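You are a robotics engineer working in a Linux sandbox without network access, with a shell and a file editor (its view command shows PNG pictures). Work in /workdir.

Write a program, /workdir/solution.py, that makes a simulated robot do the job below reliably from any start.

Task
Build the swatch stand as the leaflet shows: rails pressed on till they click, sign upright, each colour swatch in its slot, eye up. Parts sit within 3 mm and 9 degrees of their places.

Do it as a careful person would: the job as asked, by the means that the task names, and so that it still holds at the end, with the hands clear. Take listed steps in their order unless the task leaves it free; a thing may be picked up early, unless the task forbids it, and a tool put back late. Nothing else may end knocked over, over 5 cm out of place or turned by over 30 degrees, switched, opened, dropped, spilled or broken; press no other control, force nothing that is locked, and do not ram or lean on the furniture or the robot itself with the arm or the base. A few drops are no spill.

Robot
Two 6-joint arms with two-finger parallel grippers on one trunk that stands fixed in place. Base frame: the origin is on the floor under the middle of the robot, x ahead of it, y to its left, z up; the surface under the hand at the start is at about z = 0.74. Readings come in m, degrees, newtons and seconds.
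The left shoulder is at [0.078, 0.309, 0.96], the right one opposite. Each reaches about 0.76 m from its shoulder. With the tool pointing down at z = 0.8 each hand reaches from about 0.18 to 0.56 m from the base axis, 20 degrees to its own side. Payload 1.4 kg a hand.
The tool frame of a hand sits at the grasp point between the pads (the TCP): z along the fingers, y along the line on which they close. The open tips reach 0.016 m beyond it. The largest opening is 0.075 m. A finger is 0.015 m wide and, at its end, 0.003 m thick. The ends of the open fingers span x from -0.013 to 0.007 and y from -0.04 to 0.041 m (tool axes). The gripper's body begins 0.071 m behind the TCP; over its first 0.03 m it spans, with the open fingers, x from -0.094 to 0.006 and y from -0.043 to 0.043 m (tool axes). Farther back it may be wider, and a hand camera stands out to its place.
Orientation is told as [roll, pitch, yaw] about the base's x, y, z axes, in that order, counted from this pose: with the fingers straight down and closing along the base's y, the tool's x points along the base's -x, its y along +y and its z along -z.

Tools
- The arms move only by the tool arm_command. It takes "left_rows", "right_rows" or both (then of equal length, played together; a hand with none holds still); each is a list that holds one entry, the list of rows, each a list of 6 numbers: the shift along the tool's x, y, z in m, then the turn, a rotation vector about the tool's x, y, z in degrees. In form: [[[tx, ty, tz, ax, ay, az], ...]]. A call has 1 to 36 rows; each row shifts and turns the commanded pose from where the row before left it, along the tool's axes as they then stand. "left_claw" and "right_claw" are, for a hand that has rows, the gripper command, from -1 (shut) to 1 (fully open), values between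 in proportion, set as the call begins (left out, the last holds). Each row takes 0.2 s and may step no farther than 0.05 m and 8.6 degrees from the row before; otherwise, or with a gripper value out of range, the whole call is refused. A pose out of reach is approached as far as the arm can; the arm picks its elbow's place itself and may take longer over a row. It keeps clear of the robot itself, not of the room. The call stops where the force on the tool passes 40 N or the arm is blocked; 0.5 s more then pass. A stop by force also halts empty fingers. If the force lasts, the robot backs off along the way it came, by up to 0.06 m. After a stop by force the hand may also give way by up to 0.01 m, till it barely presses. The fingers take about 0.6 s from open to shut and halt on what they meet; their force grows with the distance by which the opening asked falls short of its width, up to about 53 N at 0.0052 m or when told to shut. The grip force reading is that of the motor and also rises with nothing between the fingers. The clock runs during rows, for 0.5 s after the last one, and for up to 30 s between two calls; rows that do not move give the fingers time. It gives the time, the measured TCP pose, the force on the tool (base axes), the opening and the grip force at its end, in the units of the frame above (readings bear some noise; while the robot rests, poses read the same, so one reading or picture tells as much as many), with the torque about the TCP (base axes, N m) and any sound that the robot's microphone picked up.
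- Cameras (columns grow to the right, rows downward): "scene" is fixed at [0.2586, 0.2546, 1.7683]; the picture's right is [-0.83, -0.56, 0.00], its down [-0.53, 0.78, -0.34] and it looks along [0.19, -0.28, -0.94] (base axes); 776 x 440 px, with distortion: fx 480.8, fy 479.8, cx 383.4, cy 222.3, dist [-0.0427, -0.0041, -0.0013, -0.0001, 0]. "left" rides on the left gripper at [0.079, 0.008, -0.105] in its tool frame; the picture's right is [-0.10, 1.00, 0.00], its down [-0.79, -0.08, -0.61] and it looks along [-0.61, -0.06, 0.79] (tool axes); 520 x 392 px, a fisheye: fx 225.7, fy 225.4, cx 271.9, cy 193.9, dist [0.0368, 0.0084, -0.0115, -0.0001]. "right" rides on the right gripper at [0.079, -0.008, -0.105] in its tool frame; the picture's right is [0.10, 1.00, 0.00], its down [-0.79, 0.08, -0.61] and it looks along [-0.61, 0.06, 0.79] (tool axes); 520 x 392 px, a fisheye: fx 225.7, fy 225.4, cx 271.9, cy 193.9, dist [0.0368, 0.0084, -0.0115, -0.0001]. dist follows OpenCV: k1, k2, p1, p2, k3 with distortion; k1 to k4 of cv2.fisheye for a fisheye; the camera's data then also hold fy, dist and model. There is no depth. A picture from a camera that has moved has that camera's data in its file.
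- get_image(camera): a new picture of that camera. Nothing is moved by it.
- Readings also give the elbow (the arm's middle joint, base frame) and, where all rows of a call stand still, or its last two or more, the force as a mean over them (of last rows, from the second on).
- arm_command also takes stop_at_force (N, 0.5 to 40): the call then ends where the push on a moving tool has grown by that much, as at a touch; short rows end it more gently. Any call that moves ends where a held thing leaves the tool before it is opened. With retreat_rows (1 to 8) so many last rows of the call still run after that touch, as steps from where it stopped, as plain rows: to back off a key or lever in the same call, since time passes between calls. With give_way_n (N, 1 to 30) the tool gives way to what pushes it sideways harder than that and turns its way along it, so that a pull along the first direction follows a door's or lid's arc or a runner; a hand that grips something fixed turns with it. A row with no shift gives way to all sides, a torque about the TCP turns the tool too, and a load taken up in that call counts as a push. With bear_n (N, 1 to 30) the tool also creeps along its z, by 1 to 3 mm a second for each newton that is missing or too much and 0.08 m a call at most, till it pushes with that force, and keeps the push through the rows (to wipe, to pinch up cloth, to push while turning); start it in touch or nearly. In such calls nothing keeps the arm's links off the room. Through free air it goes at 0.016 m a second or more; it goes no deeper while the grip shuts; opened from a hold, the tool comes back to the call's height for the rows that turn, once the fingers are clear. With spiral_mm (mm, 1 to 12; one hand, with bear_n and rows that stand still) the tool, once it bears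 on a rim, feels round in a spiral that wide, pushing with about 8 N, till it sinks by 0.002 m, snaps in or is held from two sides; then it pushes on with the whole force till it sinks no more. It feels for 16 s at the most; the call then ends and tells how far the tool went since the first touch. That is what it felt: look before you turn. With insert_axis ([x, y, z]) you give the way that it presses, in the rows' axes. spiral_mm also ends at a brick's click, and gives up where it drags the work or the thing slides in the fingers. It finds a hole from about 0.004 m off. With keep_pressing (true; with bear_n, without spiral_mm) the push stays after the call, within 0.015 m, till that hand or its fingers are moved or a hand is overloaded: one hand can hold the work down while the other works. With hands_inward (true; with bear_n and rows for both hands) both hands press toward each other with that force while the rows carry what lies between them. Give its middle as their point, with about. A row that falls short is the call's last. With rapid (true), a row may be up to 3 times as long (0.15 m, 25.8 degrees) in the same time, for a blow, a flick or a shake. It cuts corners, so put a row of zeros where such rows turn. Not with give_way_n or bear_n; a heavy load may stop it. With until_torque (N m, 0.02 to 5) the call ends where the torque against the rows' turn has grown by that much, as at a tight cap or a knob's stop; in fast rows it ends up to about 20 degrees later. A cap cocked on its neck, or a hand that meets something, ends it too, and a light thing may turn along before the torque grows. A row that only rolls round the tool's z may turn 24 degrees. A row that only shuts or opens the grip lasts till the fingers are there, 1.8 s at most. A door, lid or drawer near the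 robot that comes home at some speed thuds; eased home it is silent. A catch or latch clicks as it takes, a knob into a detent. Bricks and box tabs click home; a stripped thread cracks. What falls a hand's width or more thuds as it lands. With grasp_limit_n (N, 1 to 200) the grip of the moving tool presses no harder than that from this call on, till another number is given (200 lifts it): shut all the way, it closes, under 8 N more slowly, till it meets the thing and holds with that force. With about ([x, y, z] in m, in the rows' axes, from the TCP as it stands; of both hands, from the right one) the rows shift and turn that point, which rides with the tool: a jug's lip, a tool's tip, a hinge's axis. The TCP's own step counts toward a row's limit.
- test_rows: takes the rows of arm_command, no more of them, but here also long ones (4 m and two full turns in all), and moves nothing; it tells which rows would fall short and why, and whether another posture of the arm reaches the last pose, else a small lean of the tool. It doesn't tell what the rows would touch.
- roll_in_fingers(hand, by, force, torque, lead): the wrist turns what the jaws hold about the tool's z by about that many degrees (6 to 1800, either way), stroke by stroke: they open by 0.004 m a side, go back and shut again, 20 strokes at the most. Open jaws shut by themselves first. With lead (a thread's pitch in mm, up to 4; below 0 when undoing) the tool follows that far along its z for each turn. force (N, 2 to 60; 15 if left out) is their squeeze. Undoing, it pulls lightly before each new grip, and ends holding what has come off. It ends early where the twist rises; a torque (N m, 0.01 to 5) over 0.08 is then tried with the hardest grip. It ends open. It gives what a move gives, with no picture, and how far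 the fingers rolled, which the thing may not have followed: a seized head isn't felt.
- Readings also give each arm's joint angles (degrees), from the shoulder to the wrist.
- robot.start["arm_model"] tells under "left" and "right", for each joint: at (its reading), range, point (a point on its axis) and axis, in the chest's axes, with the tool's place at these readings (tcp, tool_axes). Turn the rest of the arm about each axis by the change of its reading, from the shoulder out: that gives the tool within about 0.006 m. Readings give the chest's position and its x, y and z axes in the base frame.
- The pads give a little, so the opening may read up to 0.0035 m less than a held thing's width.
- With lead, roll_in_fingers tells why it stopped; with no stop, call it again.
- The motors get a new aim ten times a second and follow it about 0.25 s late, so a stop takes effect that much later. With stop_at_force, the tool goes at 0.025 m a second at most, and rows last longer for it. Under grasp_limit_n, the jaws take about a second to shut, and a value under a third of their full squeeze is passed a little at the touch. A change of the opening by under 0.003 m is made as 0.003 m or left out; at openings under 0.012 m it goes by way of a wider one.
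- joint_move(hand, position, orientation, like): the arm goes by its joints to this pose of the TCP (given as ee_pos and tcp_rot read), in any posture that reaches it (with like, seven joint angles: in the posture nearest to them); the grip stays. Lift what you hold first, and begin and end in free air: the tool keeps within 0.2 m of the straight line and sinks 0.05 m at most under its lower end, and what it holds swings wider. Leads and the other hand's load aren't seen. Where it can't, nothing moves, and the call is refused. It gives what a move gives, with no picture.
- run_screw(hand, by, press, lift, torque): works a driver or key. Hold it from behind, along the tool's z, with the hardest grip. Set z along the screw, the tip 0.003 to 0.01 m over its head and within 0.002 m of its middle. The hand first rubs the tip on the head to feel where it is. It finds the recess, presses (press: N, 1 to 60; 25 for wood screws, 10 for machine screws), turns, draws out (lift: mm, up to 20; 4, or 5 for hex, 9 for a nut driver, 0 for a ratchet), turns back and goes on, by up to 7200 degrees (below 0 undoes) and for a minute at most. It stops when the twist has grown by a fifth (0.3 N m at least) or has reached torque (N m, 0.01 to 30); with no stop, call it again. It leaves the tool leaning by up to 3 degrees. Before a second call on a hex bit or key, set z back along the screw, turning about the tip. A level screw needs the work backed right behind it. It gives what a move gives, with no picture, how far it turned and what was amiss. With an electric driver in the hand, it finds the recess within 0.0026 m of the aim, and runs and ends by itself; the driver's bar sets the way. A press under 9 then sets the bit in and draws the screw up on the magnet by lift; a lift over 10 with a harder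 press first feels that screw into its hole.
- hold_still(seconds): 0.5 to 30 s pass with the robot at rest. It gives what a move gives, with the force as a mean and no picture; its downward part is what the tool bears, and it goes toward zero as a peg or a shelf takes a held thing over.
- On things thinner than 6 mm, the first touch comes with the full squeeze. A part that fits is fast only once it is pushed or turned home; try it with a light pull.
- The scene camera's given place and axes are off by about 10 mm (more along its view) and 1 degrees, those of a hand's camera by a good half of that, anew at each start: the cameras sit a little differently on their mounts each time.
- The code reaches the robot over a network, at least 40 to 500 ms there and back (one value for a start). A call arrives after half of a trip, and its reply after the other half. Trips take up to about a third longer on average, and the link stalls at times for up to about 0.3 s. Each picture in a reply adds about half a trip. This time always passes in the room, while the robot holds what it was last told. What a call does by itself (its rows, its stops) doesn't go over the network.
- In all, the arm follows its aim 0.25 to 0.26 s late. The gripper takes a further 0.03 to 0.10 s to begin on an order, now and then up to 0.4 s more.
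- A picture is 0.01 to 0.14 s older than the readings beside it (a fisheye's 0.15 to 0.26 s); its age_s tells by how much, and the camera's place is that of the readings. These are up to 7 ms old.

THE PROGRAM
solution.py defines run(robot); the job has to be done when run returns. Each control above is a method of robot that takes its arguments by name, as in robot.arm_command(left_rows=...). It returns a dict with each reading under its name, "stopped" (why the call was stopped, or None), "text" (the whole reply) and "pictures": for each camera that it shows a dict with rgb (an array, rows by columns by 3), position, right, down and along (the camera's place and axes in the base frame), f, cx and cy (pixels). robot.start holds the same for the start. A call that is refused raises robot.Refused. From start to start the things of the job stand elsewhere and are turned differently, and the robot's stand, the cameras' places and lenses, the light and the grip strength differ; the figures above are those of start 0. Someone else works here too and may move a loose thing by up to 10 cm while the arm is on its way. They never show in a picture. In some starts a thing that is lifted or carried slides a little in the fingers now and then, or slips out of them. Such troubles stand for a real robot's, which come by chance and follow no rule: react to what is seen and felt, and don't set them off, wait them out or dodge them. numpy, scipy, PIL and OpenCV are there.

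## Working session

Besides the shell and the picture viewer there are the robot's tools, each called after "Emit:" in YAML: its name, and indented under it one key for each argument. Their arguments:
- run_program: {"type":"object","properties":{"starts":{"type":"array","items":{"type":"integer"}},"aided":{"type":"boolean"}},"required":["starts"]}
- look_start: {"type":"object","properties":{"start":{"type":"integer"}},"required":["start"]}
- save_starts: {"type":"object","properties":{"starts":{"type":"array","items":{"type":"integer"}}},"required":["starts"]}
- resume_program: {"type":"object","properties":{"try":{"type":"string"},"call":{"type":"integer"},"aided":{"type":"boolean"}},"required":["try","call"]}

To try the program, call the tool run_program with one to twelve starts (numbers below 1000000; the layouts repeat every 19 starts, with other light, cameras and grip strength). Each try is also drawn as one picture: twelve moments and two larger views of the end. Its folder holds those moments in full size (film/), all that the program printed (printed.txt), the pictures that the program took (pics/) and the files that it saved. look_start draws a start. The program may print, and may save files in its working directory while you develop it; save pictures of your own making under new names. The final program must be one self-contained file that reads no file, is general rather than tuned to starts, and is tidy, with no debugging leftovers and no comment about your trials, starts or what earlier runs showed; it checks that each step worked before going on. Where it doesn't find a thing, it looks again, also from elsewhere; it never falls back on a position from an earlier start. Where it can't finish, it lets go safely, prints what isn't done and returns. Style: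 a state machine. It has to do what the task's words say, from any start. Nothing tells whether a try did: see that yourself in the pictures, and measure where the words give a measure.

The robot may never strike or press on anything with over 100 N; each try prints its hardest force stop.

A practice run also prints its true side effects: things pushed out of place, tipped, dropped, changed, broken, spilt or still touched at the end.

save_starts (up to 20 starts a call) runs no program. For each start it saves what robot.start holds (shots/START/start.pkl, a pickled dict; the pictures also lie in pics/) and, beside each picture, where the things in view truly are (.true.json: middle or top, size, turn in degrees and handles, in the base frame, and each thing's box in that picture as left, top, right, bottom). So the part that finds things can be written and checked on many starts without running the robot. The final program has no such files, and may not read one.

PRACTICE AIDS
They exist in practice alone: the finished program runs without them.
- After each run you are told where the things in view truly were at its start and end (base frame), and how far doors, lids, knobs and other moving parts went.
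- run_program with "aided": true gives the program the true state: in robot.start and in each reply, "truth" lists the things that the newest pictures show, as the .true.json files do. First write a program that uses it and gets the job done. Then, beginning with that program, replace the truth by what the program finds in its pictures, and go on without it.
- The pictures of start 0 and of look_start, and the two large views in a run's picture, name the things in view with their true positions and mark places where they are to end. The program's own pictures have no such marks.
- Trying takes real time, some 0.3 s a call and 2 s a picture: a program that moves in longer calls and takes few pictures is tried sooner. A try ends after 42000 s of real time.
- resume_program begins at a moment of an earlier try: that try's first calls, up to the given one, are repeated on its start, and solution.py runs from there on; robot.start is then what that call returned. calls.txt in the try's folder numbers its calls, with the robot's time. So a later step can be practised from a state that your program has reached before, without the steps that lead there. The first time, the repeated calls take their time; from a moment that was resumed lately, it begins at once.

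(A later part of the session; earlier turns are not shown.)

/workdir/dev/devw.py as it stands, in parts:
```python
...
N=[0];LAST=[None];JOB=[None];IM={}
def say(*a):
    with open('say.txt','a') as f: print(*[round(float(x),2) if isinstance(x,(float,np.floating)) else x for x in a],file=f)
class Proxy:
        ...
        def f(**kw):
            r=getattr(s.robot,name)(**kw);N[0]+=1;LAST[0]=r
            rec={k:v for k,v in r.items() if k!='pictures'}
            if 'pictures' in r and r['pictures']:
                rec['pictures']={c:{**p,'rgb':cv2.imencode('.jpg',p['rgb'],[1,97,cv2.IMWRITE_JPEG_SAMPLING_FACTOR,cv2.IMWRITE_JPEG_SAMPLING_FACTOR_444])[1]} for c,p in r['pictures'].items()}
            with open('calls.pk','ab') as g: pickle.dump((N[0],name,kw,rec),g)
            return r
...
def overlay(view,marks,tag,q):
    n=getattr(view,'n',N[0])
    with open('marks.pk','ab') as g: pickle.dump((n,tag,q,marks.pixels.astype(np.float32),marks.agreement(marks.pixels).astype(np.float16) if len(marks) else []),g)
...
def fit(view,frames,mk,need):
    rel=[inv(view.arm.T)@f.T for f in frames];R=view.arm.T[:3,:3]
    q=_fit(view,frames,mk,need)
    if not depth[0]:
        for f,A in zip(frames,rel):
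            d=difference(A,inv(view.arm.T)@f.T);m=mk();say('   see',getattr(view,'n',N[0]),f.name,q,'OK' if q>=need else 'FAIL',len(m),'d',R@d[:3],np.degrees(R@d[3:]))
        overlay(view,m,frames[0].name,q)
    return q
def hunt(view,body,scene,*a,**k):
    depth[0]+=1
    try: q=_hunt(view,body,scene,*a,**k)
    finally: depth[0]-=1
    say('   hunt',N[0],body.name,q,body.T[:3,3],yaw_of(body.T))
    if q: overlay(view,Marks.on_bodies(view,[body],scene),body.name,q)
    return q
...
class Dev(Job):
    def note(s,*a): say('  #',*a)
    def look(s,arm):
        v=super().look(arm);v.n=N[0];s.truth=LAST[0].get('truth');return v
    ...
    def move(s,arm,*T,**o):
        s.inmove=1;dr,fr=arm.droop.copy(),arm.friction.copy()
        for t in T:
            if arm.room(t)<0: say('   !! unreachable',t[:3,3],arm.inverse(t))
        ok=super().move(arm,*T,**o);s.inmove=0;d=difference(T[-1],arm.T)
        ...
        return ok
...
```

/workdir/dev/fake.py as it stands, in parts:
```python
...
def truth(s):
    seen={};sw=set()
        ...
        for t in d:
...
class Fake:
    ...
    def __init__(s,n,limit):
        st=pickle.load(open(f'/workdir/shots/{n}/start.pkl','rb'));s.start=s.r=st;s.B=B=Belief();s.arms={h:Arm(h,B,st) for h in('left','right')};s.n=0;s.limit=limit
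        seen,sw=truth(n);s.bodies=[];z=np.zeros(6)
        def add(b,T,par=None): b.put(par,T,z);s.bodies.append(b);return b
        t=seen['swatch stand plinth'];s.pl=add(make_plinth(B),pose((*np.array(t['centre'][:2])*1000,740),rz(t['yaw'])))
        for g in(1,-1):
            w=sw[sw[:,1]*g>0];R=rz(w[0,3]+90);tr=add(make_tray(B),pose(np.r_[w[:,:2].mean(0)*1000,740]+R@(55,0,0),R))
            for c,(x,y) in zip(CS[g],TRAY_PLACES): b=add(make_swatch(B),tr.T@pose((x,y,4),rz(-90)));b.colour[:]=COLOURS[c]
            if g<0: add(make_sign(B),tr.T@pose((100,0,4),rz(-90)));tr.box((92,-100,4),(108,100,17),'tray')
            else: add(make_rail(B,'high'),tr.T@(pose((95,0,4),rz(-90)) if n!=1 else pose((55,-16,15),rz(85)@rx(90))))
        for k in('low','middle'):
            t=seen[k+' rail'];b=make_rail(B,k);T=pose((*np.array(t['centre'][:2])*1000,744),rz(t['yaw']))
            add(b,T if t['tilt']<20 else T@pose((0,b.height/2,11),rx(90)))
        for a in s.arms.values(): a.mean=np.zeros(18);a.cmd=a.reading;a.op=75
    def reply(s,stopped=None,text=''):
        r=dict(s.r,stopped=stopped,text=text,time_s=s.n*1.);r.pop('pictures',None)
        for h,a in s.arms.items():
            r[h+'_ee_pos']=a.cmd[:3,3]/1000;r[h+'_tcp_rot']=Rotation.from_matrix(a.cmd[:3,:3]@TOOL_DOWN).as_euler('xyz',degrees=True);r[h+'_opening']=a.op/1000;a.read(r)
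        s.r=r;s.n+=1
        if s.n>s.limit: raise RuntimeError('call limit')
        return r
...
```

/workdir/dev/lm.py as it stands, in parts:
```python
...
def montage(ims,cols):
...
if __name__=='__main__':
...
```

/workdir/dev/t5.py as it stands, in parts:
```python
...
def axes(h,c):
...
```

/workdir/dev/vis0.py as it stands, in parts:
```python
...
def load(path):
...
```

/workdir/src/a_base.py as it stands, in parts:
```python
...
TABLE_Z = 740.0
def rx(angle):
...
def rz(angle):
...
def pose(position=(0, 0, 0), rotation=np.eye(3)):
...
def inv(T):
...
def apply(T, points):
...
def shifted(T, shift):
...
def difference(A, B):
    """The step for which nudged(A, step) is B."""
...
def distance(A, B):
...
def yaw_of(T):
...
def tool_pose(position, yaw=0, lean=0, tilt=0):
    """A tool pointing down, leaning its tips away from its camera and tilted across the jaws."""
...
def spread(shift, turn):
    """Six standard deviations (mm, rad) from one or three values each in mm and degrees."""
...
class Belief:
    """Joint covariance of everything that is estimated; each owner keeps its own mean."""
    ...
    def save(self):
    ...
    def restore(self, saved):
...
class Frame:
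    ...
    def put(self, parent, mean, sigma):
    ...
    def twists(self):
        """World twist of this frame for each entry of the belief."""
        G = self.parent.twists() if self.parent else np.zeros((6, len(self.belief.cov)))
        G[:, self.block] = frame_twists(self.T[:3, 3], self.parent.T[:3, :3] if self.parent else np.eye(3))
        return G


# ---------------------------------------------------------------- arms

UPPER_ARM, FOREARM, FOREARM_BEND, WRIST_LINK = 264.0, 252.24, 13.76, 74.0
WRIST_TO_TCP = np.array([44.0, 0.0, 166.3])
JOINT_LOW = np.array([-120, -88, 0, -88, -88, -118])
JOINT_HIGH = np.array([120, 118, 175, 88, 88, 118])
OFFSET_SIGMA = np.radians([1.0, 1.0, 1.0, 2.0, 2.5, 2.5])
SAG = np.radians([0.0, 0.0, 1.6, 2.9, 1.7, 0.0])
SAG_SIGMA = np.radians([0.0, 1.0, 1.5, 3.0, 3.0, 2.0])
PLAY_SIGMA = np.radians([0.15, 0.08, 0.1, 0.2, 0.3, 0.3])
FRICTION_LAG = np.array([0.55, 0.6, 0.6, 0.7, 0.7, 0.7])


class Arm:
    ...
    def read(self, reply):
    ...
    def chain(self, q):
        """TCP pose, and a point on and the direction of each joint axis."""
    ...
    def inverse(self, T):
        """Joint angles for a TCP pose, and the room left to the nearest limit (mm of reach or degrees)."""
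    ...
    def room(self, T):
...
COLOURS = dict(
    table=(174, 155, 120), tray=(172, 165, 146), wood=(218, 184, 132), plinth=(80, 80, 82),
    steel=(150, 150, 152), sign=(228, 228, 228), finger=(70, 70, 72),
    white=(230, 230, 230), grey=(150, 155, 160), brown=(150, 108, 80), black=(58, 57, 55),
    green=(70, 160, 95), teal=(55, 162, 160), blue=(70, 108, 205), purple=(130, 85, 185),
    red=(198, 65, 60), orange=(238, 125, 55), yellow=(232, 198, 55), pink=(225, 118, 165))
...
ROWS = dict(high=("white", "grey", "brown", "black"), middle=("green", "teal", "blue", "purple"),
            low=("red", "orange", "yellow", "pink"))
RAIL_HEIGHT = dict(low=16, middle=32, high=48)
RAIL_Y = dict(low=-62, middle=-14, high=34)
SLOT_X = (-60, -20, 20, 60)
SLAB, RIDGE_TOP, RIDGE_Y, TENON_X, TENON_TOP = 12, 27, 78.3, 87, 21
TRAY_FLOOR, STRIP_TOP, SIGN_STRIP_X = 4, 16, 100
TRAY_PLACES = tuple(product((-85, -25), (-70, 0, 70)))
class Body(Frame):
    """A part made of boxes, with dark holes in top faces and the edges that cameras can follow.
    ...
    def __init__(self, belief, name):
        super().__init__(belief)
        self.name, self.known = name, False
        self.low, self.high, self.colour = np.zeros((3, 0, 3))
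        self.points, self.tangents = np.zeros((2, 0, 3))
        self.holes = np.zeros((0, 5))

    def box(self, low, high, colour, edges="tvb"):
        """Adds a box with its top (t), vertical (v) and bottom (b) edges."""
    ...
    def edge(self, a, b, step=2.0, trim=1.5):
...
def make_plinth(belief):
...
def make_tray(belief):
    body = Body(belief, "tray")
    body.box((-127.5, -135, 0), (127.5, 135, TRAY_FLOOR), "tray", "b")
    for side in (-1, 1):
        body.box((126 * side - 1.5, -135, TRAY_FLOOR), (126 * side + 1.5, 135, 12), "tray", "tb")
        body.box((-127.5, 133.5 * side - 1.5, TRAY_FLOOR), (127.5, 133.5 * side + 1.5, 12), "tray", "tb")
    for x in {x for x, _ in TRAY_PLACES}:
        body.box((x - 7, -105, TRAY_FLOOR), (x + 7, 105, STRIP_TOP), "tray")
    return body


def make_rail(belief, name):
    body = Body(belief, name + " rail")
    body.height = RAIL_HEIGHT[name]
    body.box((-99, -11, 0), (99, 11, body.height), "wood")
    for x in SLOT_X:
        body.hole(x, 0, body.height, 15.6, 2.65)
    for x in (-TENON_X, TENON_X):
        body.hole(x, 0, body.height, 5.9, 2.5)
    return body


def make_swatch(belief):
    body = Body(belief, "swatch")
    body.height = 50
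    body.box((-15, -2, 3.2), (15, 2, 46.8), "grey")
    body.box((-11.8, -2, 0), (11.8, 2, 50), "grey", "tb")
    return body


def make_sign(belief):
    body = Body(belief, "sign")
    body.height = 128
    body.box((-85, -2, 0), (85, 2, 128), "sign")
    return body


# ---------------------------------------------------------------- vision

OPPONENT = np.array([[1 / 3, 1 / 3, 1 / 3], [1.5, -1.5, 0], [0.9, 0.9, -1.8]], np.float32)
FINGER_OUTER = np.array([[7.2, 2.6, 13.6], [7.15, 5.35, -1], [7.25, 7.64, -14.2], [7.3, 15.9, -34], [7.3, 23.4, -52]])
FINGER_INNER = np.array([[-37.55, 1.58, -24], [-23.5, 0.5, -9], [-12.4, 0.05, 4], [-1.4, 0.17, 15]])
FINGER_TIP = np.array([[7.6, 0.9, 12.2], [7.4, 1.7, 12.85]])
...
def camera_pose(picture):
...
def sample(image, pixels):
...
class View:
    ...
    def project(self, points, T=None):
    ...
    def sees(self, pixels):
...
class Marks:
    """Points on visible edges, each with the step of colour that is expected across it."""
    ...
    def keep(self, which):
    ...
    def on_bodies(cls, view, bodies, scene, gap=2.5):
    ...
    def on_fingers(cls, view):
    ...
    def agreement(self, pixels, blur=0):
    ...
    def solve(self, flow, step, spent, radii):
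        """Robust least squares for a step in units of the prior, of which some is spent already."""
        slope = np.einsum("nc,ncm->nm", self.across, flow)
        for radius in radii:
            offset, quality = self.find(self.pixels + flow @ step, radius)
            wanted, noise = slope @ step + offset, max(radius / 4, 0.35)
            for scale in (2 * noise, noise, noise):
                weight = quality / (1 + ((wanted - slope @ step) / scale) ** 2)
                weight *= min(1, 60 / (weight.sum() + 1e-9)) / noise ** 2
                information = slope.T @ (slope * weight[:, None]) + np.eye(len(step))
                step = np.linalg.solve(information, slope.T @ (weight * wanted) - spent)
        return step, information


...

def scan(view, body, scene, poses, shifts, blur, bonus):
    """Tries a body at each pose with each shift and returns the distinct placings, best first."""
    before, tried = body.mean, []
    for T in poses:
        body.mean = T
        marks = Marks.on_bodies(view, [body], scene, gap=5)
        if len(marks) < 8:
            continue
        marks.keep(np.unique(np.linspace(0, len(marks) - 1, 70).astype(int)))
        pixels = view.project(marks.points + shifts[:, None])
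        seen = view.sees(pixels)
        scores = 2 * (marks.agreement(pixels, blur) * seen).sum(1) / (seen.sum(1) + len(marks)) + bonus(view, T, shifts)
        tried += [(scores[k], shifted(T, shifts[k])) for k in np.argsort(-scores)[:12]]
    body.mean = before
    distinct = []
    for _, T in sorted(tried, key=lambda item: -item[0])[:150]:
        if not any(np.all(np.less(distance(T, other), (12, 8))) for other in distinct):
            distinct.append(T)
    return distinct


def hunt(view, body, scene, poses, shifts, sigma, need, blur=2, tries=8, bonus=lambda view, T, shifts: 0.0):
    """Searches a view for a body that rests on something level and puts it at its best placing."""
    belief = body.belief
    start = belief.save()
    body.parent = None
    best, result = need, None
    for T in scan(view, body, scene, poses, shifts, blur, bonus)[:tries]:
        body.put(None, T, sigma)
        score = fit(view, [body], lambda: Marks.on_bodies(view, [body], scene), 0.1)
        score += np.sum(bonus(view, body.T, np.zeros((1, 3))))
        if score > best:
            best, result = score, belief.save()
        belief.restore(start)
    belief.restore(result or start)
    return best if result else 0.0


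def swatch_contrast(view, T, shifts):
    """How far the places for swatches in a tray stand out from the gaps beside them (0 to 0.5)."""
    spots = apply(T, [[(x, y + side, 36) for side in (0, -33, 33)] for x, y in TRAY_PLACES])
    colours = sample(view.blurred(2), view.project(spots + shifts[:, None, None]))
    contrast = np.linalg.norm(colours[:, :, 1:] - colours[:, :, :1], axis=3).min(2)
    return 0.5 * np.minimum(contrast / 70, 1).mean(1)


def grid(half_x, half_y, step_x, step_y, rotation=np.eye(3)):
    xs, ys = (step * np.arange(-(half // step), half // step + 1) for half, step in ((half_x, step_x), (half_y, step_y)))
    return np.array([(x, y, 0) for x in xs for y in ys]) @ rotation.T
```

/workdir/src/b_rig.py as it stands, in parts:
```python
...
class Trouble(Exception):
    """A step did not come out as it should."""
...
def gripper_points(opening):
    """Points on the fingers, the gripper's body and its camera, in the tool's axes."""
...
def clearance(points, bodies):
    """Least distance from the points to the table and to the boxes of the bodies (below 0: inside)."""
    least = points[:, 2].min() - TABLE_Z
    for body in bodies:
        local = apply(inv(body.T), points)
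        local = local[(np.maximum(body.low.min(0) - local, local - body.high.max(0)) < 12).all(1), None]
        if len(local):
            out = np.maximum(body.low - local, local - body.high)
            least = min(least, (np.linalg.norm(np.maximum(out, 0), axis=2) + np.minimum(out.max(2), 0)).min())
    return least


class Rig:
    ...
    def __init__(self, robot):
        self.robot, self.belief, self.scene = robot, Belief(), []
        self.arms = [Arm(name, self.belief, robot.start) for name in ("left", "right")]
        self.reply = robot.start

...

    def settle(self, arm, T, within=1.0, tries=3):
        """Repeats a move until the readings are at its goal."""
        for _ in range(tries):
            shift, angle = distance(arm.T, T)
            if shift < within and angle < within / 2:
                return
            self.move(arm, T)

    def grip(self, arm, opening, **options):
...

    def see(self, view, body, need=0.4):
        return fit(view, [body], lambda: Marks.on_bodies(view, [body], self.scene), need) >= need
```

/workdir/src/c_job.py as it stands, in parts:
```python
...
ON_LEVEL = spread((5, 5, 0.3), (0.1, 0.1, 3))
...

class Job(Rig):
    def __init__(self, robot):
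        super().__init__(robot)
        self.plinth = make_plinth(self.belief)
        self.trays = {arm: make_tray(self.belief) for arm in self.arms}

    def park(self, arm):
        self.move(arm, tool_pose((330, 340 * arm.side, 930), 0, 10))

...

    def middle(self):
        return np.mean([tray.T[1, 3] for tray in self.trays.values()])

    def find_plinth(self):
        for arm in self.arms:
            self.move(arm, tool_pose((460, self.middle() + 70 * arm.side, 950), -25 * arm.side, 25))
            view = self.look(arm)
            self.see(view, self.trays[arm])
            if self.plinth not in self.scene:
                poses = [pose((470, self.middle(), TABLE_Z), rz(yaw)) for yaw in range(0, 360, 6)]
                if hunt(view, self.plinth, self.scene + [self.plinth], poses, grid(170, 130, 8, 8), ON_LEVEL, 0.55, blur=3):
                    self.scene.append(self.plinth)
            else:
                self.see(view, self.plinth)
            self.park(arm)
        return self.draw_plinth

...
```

View /workdir/v/a.png

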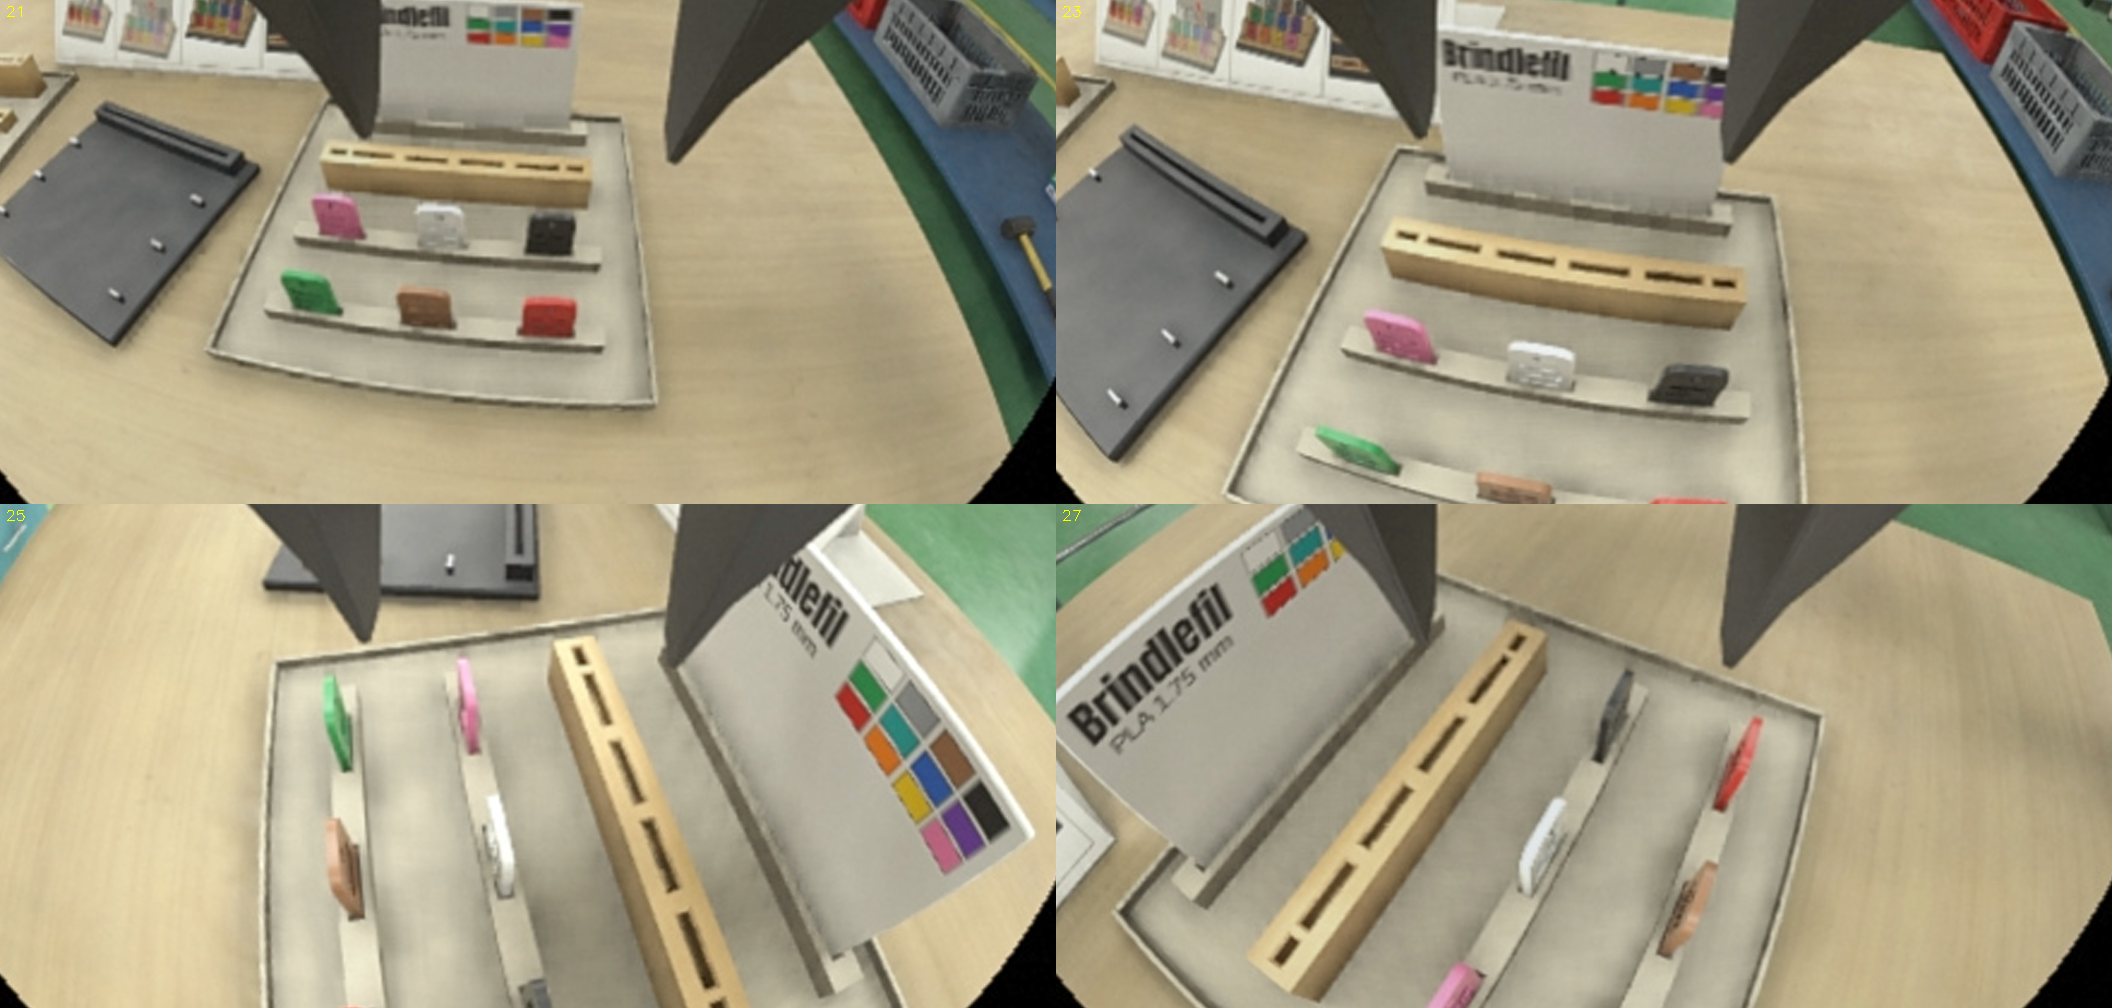

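```bash
cd /workdir; cat > dev/q2.py <<'E'
from fake import *
from lm import montage
ims=[]
for n in (0,1,4,7,9,13):
    st=pickle.load(open(f'/workdir/shots/{n}/start.pkl','rb'));p=st['pictures']['scene'];T=camera_pose(p)
    seen,sw=truth(n);mid=np.array([sw[sw[:,1]*g>0][:,:2].mean(0) for g in(1,-1)]).mean(0)*1000+(55,0)
    X,Y=np.meshgrid(np.arange(350,-1,-1.),np.arange(330,-331,-1.),indexing='ij');P=np.stack([X+mid[0],Y+mid[1],X*0+740],-1).reshape(-1,3)
    L=apply(inv(T),P);K=np.array([[p['f'],0,p['cx']],[0,p['fy'],p['cy']],[0,0,1]]);u=cv2.projectPoints(L,np.zeros(3),np.zeros(3),K,np.array(p['dist']))[0].reshape(*X.shape,2).astype(np.float32)
    im=np.ascontiguousarray(cv2.remap(p['rgb'],u,None,1)[:,:,::-1])
    for x in range(0,351,50): cv2.line(im,(0,350-x),(12,350-x),(0,0,255),1);cv2.putText(im,str(x),(14,354-x),0,.35,(0,0,255))
    for y in range(-300,301,100): cv2.line(im,(330-y,0),(330-y,350),(255,0,0),1)
    ims.append(im);print(n,mid)
cv2.imwrite('/workdir/v/a.png',montage(ims,2))
E
python3 dev/q2.py
```

```text
0 [522.58333333  -0.83333333]
1 [524.5  51. ]
4 [578.83333333  88.75      ]
7 [572.08333333  39.        ]
9 [573.75       -61.58333333]
13 [522.5   98.25]
```

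View /workdir/v/a.png

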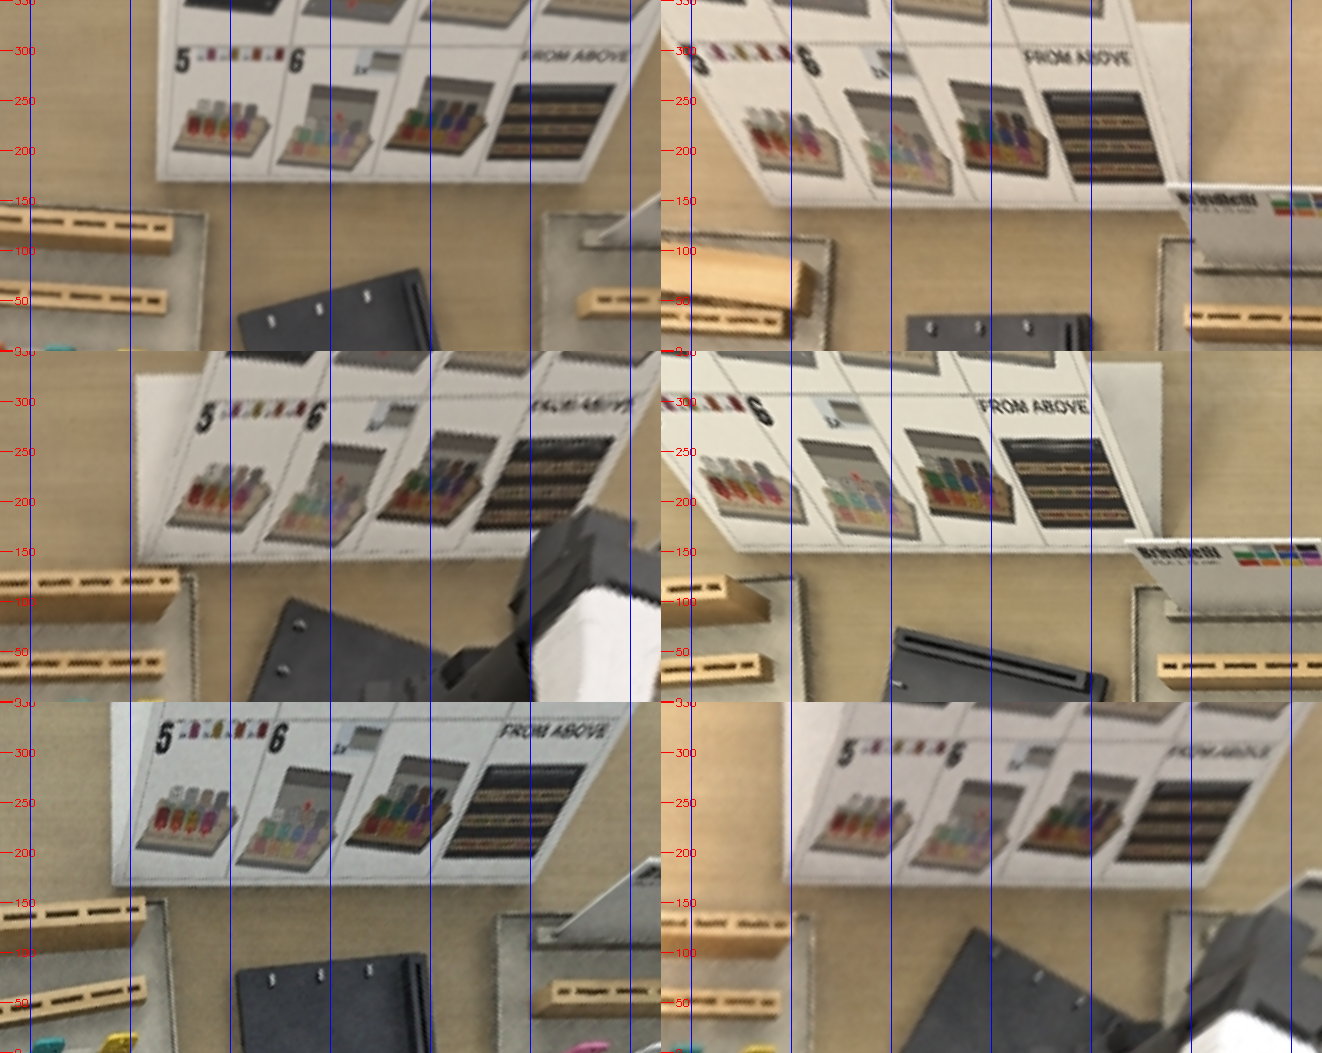

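```bash
cd /workdir; python3 - <<'E'
import re
p='src/a_base.py';s=open(p).read()
s=s.replace('''        return G


# ---------------------------------------------------------------- arms
''','''        return G


class Pin:
    """A pose that is taken as exact relative to a frame."""

    def __init__(self, frame, T):
        self.frame, self.belief, self.twists, self.mean = frame, frame.belief, frame.twists, inv(frame.T) @ T

    @property
    def T(self):
        return self.frame.T @ self.mean


# ---------------------------------------------------------------- arms
''')
s=s.replace("FRICTION_LAG = np.array([0.55, 0.6, 0.6, 0.7, 0.7, 0.7])","FRICTION_LAG = np.array([0.25, 0.3, 0.25, 0.4, 0.4, 0.4])")
s=s.replace('''        self.name, self.known = name, False
''','''        self.name, self.holder, self.seat = name, None, None
''')
s=s.replace('''        body.box((126 * side - 1.5, -135, TRAY_FLOOR), (126 * side + 1.5, 135, 12), "tray", "tb")
''','''        body.box((126 * side - 1.5, -135, TRAY_FLOOR), (126 * side + 1.5, 135, 12), "tray", "tb" if side < 0 else "")
''')
s=s.replace('''    body.box((-127.5, -135, 0), (127.5, 135, TRAY_FLOOR), "tray", "b")
''','''    body.box((-127.5, -135, 0), (127.5, 135, TRAY_FLOOR), "tray", "")
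    for a, b in (((-127.5, -135), (-127.5, 135)), ((-127.5, -135), (127.5, -135)), ((-127.5, 135), (127.5, 135))):
        body.edge((*a, 0), (*b, 0))
''')
s=s.replace('''    body.height = RAIL_HEIGHT[name]
''','''    body.kind, body.height = "rail", RAIL_HEIGHT[name]
''').replace("    body.height = 50\n",'    body.kind, body.height = "swatch", 50\n').replace("    body.height = 128\n",'    body.kind, body.height = "sign", 128\n')
s=s.replace('''    body.box((-85, -2, 0), (85, 2, 128), "sign")
    return body
''','''    body.box((-85, -2, 0), (85, 2, 128), "sign")
    return body


def make_leaflet(belief):
    body = Body(belief, "leaflet")
    body.box((150, -215, 0), (330, 215, 300), "sign", "")
    return body
''')
s=s.replace("weight *= min(1, 60 / (weight.sum() + 1e-9))","weight *= min(1, 25 / (weight.sum() + 1e-9))")
i=s.index("def scan(");j=s.index("def swatch_contrast")
s=s[:i]+'''def scan(view, body, scene, poses, shifts, blur, bonus):
    """Tries a body at each pose with each shift and returns the placings, best first."""
    tried = []
    for T in poses:
        body.mean = T
        marks = Marks.on_bodies(view, [body], scene, gap=5)
        if len(marks) < 8:
            continue
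        marks.keep(np.unique(np.linspace(0, len(marks) - 1, 70).astype(int)))
        pixels = view.project(marks.points + shifts[:, None])
        seen = view.sees(pixels)
        scores = 2 * (marks.agreement(pixels, blur) * seen).sum(1) / (seen.sum(1) + len(marks)) + bonus(view, T, shifts)
        tried += [(scores[k], shifted(T, shifts[k])) for k in np.argsort(-scores)[:12]]
    return [T for _, T in sorted(tried, key=lambda item: -item[0])[:150]]


def distinct(poses, count):
    kept = []
    for T in poses:
        if len(kept) < count and not any(np.all(np.less(distance(T, other), (8, 6))) for other in kept):
            kept.append(T)
    return kept


def hunt(views, body, scene, poses, shifts, sigma, need, blur=2, tries=8, bonus=lambda view, T, shifts: 0.0):
    """Searches views for a body that rests on something level and puts it at its best placing."""
    belief, scene = body.belief, [other for other in scene if other is not body] + [body]
    start = belief.save()
    body.parent = None
    guesses = [T for view in views for T in distinct(scan(view, body, scene, poses, shifts, blur, bonus), tries)]
    best, result = need, None
    for T in distinct(guesses, len(guesses)):
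        body.put(None, T, sigma)
        for view in views:
            fit(view, [body], lambda: Marks.on_bodies(view, [body], scene), 0.1)
        marks = [Marks.on_bodies(view, [body], scene) for view in views]
        score = sum(each.score() * len(each) for each in marks) / (sum(map(len, marks)) + 10)
        score += np.sum(bonus(views[0], body.T, np.zeros((1, 3))))
        if score > best:
            best, result = score, belief.save()
        belief.restore(start)
    belief.restore(result or start)
    return best if result else 0.0


'''+s[j:]
s=s.replace('''def grid(''','''def face_colour(view, swatch):
    spots = apply(swatch.T, [(x, 0, z) for x in range(-9, 10, 3) for z in range(26, 45, 3)])
    return np.median(sample(view.rgb, view.project(spots)), 0) * view.gain


def name_colours(colours, names):
    """Gives each measured colour a different one of the names."""
    def features(rgb):
        return np.log(np.asarray(rgb, float) + 15) @ OPPONENT.T
    lit = [np.multiply(COLOURS[name], 0.8) for name in names]
    cost = np.linalg.norm(features(colours)[:, None] - features(lit), axis=2)
    return [names[k] for k in linear_sum_assignment(cost ** 2)[1]]


def grid(''')
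open(p,'w').write(s)

p='src/b_rig.py';s=open(p).read()
i=s.index("    def see(")
s=s[:i]+'''    def see(self, view, *bodies, need=0.4):
        return fit(view, bodies, lambda: Marks.on_bodies(view, bodies, self.scene), need) >= need
'''
s=s.replace('''    def settle(''','''    def outline(self, arm, opening):
        """Points on a gripper and on what it holds, in the tool's axes."""
        load = [apply(arm.held.mean, arm.held.points[::6])] if arm.held else []
        return np.vstack([gripper_points(opening), *load])

    def obstacles(self, arm):
        return [body for body in self.scene + self.unseen if body is not arm.held]

    def travel(self, arm, goal, opening=None):
        """Goes to a pose by the joints, as far over and in front of the things on the table as needed."""
        points, things, plans = self.outline(arm, max(opening or 0, arm.opening)), self.obstacles(arm), []
        start = arm.T
        enough = min(20, *(clearance(apply(T, points), things) - 2 for T in (start, goal)))
        for rise, back in sorted(product((0, 30, 60, 100), (0, 50, 100, 160)), key=sum):
            top = max(start[2, 3], goal[2, 3]) + rise
            stops = [shifted(T, (-np.clip(T[0, 3] - 380, 0, back), 0, top - T[2, 3])) for T in (start, goal)] if rise + back else []
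            if any(arm.room(T) < 1 for T in stops):
                continue
            joints = [arm.inverse(T)[0] for T in (start, *stops, goal)]
            way = [arm.chain(q)[0] for a, b in zip(joints, joints[1:])
                   for q in np.linspace(a, b, int(np.abs(b - a).max() / 4) + 2)[1:]][:-1] + [goal]
            plans.append((min(clearance(apply(T, points), things) for T in way), way))
            if plans[-1][0] >= enough:
                break
        return self.move(arm, *max(plans, key=lambda plan: plan[0])[1], pace=45, opening=opening)

    def settle(''')
s=s.replace("self.robot, self.belief, self.scene = robot, Belief(), []","self.robot, self.belief, self.scene, self.unseen = robot, Belief(), [], []")
s=s.replace("local = local[(np.maximum(body.low.min(0) - local, local - body.high.max(0)) < 12).all(1), None]","local = local[(np.maximum(body.low.min(0) - local, local - body.high.max(0)) < 25).all(1), None]")
open(p,'w').write(s)

p='src/c_job.py';s=open(p).read()
i=s.index("class Job");j=s.index("    def middle(")
s=s[:i]+'''IN_SLOT = spread((0.5, 0.3, 0.2), (2.5, 0.5, 1))
SLOT_DEPTH = 12
COLOUR_NAMES = [name for row in ROWS.values() for name in row]


def resting_poses(rail, centre, yaws):
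    """A rail standing and lying on either side, for each yaw."""
    rests = [np.eye(4)] + [pose((0, side * rail.height / 2, 11), rx(90 * side)) for side in (-1, 1)]
    return [[pose(centre, rz(yaw)) @ rest for yaw in yaws] for rest in rests]


class Job(Rig):
    def __init__(self, robot):
        super().__init__(robot)
        self.plinth, self.sign = make_plinth(self.belief), make_sign(self.belief)
        self.trays = {arm: make_tray(self.belief) for arm in self.arms}
        self.rails = {name: make_rail(self.belief, name) for name in ("low", "middle", "high")}
        self.swatches = [make_swatch(self.belief) for _ in COLOUR_NAMES]
        self.views, self.colours, self.todo, self.arm = {}, [], [], None

    def park(self, arm):
        place = tool_pose((330, 340 * arm.side, 930), 0, 10)
        if distance(arm.T, place)[0] > 25:
            self.travel(arm, place)

    def with_parts(self, holder):
        """A tray or the plinth, and everything that sits in it."""
        return [holder] + [part for body in self.scene if body.parent is holder for part in self.with_parts(body)]

    def calibrate(self):
        for arm in self.arms:
            self.move(arm, tool_pose((310, 330 * arm.side, 900), 0, 0), opening=75)
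            for opening in (75, 30):
                self.grip(arm, opening)
                view = self.look(arm)
                fit(view, [arm], lambda: Marks.on_fingers(view), 0.4)
        return self.find_trays

    def find_trays(self):
        for arm, tray in self.trays.items():
            self.move(arm, tool_pose((430, 300 * arm.side, 970), 0, 15), opening=75)
            poses = [pose((545, 305 * arm.side, TABLE_Z), rz(yaw)) for yaw in range(-15, 16, 3)]
            view = self.look(arm)
            if not hunt([view], tray, [], poses, grid(100, 160, 5, 5), ON_LEVEL, 0.85, bonus=swatch_contrast):
                raise Trouble("tray not found")
            swatches = self.swatches[len(self.colours):][:len(TRAY_PLACES)]
            for swatch, place in zip(swatches, TRAY_PLACES):
                swatch.put(tray, pose((*place, TRAY_FLOOR), rz(-90)), IN_SLOT[[1, 0, 2, 4, 3, 5]])
                self.colours.append(face_colour(view, swatch))
            for swatch, name in zip(self.swatches, name_colours(self.colours, COLOUR_NAMES)):
                swatch.name, swatch.colour[:] = name + " swatch", COLOURS[name]
            self.note([s.name for s in swatches], np.array(self.colours[-6:]).round().tolist())
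            self.scene += [tray, *swatches]
            self.views[tray] = []
            for spot, yaw in ((None, 0), ((-20, 10, 150), 70), ((-20, -10, 150), -70)):
                if spot:
                    self.move(arm, tool_pose(apply(tray.T, spot), yaw, 10))
                    view = self.look(arm)
                if self.see(view, *self.with_parts(tray)):
                    view.camera = Pin(tray, view.camera.T)
                    self.views[tray].append(view)
            self.move(arm, tool_pose((330, 340 * arm.side, 930), 0, 10))
        leaflet = make_leaflet(self.belief)
        leaflet.mean = pose(np.mean([tray.T[:3, 3] for tray in self.trays.values()], 0))
        self.unseen.append(leaflet)
        return self.find_parts

    def find_parts(self):
        """Finds the sign and the rails in the pictures of the trays."""
        def sign_score(tray):
            self.sign.put(tray, pose((SIGN_STRIP_X, 0, TRAY_FLOOR), rz(-90)), IN_SLOT[[1, 0, 2, 4, 3, 5]])
            return np.mean([Marks.on_bodies(view, [self.sign], self.scene + [self.sign]).score() for view in self.views[tray]])
        self.note("sign", [sign_score(t) for t in self.trays.values()])
        tray = self.trays[self.arms[1]]
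        sign_score(tray)
        tray.box((SIGN_STRIP_X - 7, -95, TRAY_FLOOR), (SIGN_STRIP_X + 7, 95, STRIP_TOP), "tray")
        self.scene.append(self.sign)
        for rail in self.rails.values():
            best, found = 0.4, None
            for tray, views in self.views.items():
                for poses in resting_poses(rail, apply(tray.T, (55, 0, TRAY_FLOOR)), yaw_of(tray.T) + np.arange(-114, -65, 6)):
                    score = hunt(views, rail, self.scene, poses, grid(65, 36, 4, 6, tray.T[:3, :3]), ON_LEVEL, 0.1, tries=2)
                    if score > best:
                        best, found = score, rail.T
            if found is None:
                raise Trouble(rail.name + " not found")
            rail.put(None, found, ON_LEVEL / 4)
            self.scene.append(rail)
        self.views = {}
        for row, rail in self.rails.items():
            rail.holder, rail.seat = self.plinth, pose((0, RAIL_Y[row], SLAB))
        named = {swatch.name: swatch for swatch in self.swatches}
        self.todo = list(self.rails.values())
        for row, names in ROWS.items():
            for name, x in zip(names, SLOT_X):
                swatch = named[name + " swatch"]
                swatch.holder, swatch.seat = self.rails[row], pose((x, 0, RAIL_HEIGHT[row] - SLOT_DEPTH))
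                self.todo.append(swatch)
        self.sign.holder, self.sign.seat = self.plinth, pose((0, RIDGE_Y, RIDGE_TOP - SLOT_DEPTH))
        self.todo.append(self.sign)
        return self.find_plinth

'''+s[j:]
s=s.replace("self.see(view, self.trays[arm])","self.see(view, *self.with_parts(self.trays[arm]))").replace("hunt(view, self.plinth, self.scene + [self.plinth],","hunt([view], self.plinth, self.scene,")
s=s.replace("\n\n\nIN_SLOT","\nIN_SLOT")
open(p,'w').write(s)

p='dev/devw.py';s=open(p).read()
s=s.replace('''        for f,A in zip(frames,rel):
            d=difference(A,inv(view.arm.T)@f.T);m=mk();say('   see',getattr(view,'n',N[0]),f.name,q,''','''        for f,A in list(zip(frames,rel))[:1]:
            d=difference(A,inv(view.arm.T)@f.T);m=mk();say('   see',getattr(view,'n',N[0]),f.name+'+'*(len(frames)>1),q,''')
s=s.replace("def hunt(view,body,scene,*a,**k):","def hunt(views,body,scene,*a,**k):").replace("q=_hunt(view,body","q=_hunt(views,body")
s=s.replace("body.T[:3,3],yaw_of(body.T))\n    if q: overlay(view,Marks.on_bodies(view,[body],scene),body.name,q)","body.T[:3,3],yaw_of(body.T),'up',body.T[:3,2])\n    if q and len(views)==1: overlay(views[0],Marks.on_bodies(views[0],[body],list({*scene,body})),body.name,q)")
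open(p,'w').write(s)
E
cat > solution.py <<'E'
import sys;sys.path.insert(0,'/workdir/dev')
import devw
from devw import *
class X(Dev):
    def draw_plinth(s): return None
def run(robot): devw.run(robot,X)
E
export OMP_NUM_THREADS=1 OPENBLAS_NUM_THREADS=1; time python3 dev/fake.py 4; cut -c1-150 runs/fake_start4/say.txt | grep -v ' to '
```

```text
calls 30
== 0 calibrate t 0.0 cpu 0.31
   2 l play  [310.3 332.6 900.1] F [-0.3, -0.6, -0.8] op 75.0  
   see 3 left 0.87 OK 128 d [0. 0. 0.] [0. 0. 0.]
   4 l play  [310.3 332.6 900.1] F [-0.3, -0.6, -0.8] op 30.0  
   see 5 left 0.84 OK 128 d [0. 0. 0.] [0. 0. 0.]
   7 r play  [ 310.2 -327.4  897.6] F [0.2, -0.5, -0.4] op 75.0  
   see 8 right 0.93 OK 128 d [0. 0. 0.] [0. 0. 0.]
   9 r play  [ 310.2 -327.4  897.6] F [0.2, -0.5, -0.4] op 30.0  
   see 10 right 0.89 OK 128 d [0. 0. 0.] [0. 0. 0.]
== 10 find_trays t 8.0 cpu 1.39
   hunt 12 tray 1.46 [586.8 372.6 740. ] -1.13 up [0. 0. 1.]
  # ['grey swatch', 'blue swatch', 'purple swatch', 'yellow swatch', 'teal swatch', 'orange swatch'] [[93.0, 90.0, 85.0], [44.0, 63.0, 109.0], [81.0, 
   see 12 tray+ 0.98 OK 564 d [-0.2  0.1  0.3] [-0.2  0.1 -0.1]
   !! unreachable [567.6 383.7 890. ] (array([10.7, 70.5, 13.8, 90.6,  8.6, 58.9]), np.float64(-8.88370279433002))
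   see 14 tray+ 0.99 OK 746 d [0.1 1.2 1.1] [0.3 0.1 0.1]
   !! unreachable [568.3 363.7 890. ] (array([  5.6,  70.4,  13.8,  93.3,  -9.7, -75.4]), np.float64(-6.456506723037705))
   see 16 tray+ 0.99 OK 565 d [-0.2 -0.1  0.2] [-0.2  0.   0. ]
   hunt 19 tray 1.42 [ 566.4 -207.   740. ] 1.42 up [0. 0. 1.]
  # ['red swatch', 'brown swatch', 'green swatch', 'black swatch', 'white swatch', 'pink swatch'] [[123.0, 38.0, 32.0], [93.0, 63.0, 43.0], [44.0, 93.
   see 19 tray+ 0.98 OK 568 d [-0.2  0.1  0.2] [-0.2  0.  -0.1]
   see 21 tray+ 0.98 OK 479 d [ 5.9 -1.4  1. ] [ 0.4 -0.3 -0.1]
   see 23 tray+ 0.97 OK 543 d [-0.7 -0.3 -0. ] [-0.1  0.1 -0. ]
== 24 find_parts t 23.0 cpu 5.35
  # sign [np.float32(-0.00083819794), np.float32(0.68561584)]
   hunt 24 low rail 0.97 [624.3 366.8 744.2] -91.9 up [-0. -0.  1.]
   hunt 24 low rail 0.44 [612.9 371.  755.1] -91.56 up [ 1. -0. -0.]
   hunt 24 low rail 0.46 [629.8 372.2 755.2] -91.42 up [-1.  0.  0.]
   hunt 24 low rail 0.36 [ 610.5 -209.8  746. ] -102.02 up [ 0. -0.  1.]
   hunt 24 low rail 0.67 [ 598.8 -207.7  754.4] -102.04 up [ 1.  -0.2  0. ]
   hunt 24 low rail 0.53 [ 614.9 -212.9  754.5] -102.08 up [-1.   0.2 -0. ]
   hunt 24 middle rail 0.33 [697.8 368.1 745.2] -88.59 up [-0. -0.  1.]
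   hunt 24 middle rail 0.51 [609.6 371.7 752.6] -90.75 up [ 1. -0. -0.]
   hunt 24 middle rail 0.35 [641.5 370.9 752.7] -90.19 up [-1.  0. -0.]
   hunt 24 middle rail 0.28 [ 610.2 -215.2  742.8] -102.53 up [0. 0. 1.]
   hunt 24 middle rail 0.96 [ 599.7 -211.   753.6] -102.38 up [ 1.  -0.2 -0. ]
   hunt 24 middle rail 0.77 [ 631.1 -217.8  753.6] -102.35 up [-1.   0.2  0. ]
   hunt 24 high rail 0.97 [681.1 371.1 744.6] -89.84 up [0. 0. 1.]
   hunt 24 high rail 0.48 [609.  370.9 753.3] -90.51 up [ 1. -0.  0.]
   hunt 24 high rail 0.33 [659.  371.3 756.5] -90.55 up [-1.  0.  0.]
   hunt 24 high rail 0.12 [ 585.4 -230.   741.9] -102.54 up [-0. -0.  1.]
   hunt 24 high rail 0.69 [ 599.6 -210.5  753.6] -102.55 up [ 1.  -0.2  0. ]
   hunt 24 high rail 0.59 [ 646.5 -221.6  753.5] -102.68 up [-1.   0.2  0. ]
== 24 find_plinth t 23.0 cpu 13.47
   see 26 tray+ 0.98 OK 166 d [-3.8  1.  -1.8] [-0.1  0.3  0.1]
   hunt 26 plinth 0.97 [563.5  82.  740.1] 68.04 up [ 0. -0.  1.]
   see 29 tray+ 0.97 OK 300 d [ 0.6 -0.3  0.2] [-0. -0. -0.]
   see 29 plinth 0.92 OK 407 d [ 4.3  9.6 -0.8] [-0.1 -0.   1.1]
== 30 draw_plinth t 29.0 cpu 15.6
left off [-0.5  0.5 -0.8  0.5  0.2  0.3] sag [ 0.  -0.2  1.2  1.6  0.9 -0. ] fr [0.1 0.1 0.1 0.2 0.1 0.1] mount [  79.5    7.  -106.7]
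right off [-0.3 -0.3  0.5 -0.6  0.   0.4] sag [0.  0.3 1.8 3.1 1.2 0. ] fr [0.1 0.1 0.1 0.2 0.1 0.2] mount [  79.6   -9.  -104.8]
end 30 t 29.0 cpu 15.6 plinth [568.2  88.2 740. ] 68.89
real	0m15.702s
user	0m15.318s
sys	0m0.328s
```

```bash
cd /workdir; sed -i 's/((-20, 10, 150), 70), ((-20, -10, 150), -70)/((-45, 10, 150), 70), ((-45, -10, 150), -70)/' src/c_job.py; rm -f dev/resume.txt
```

```text
(no output)
```

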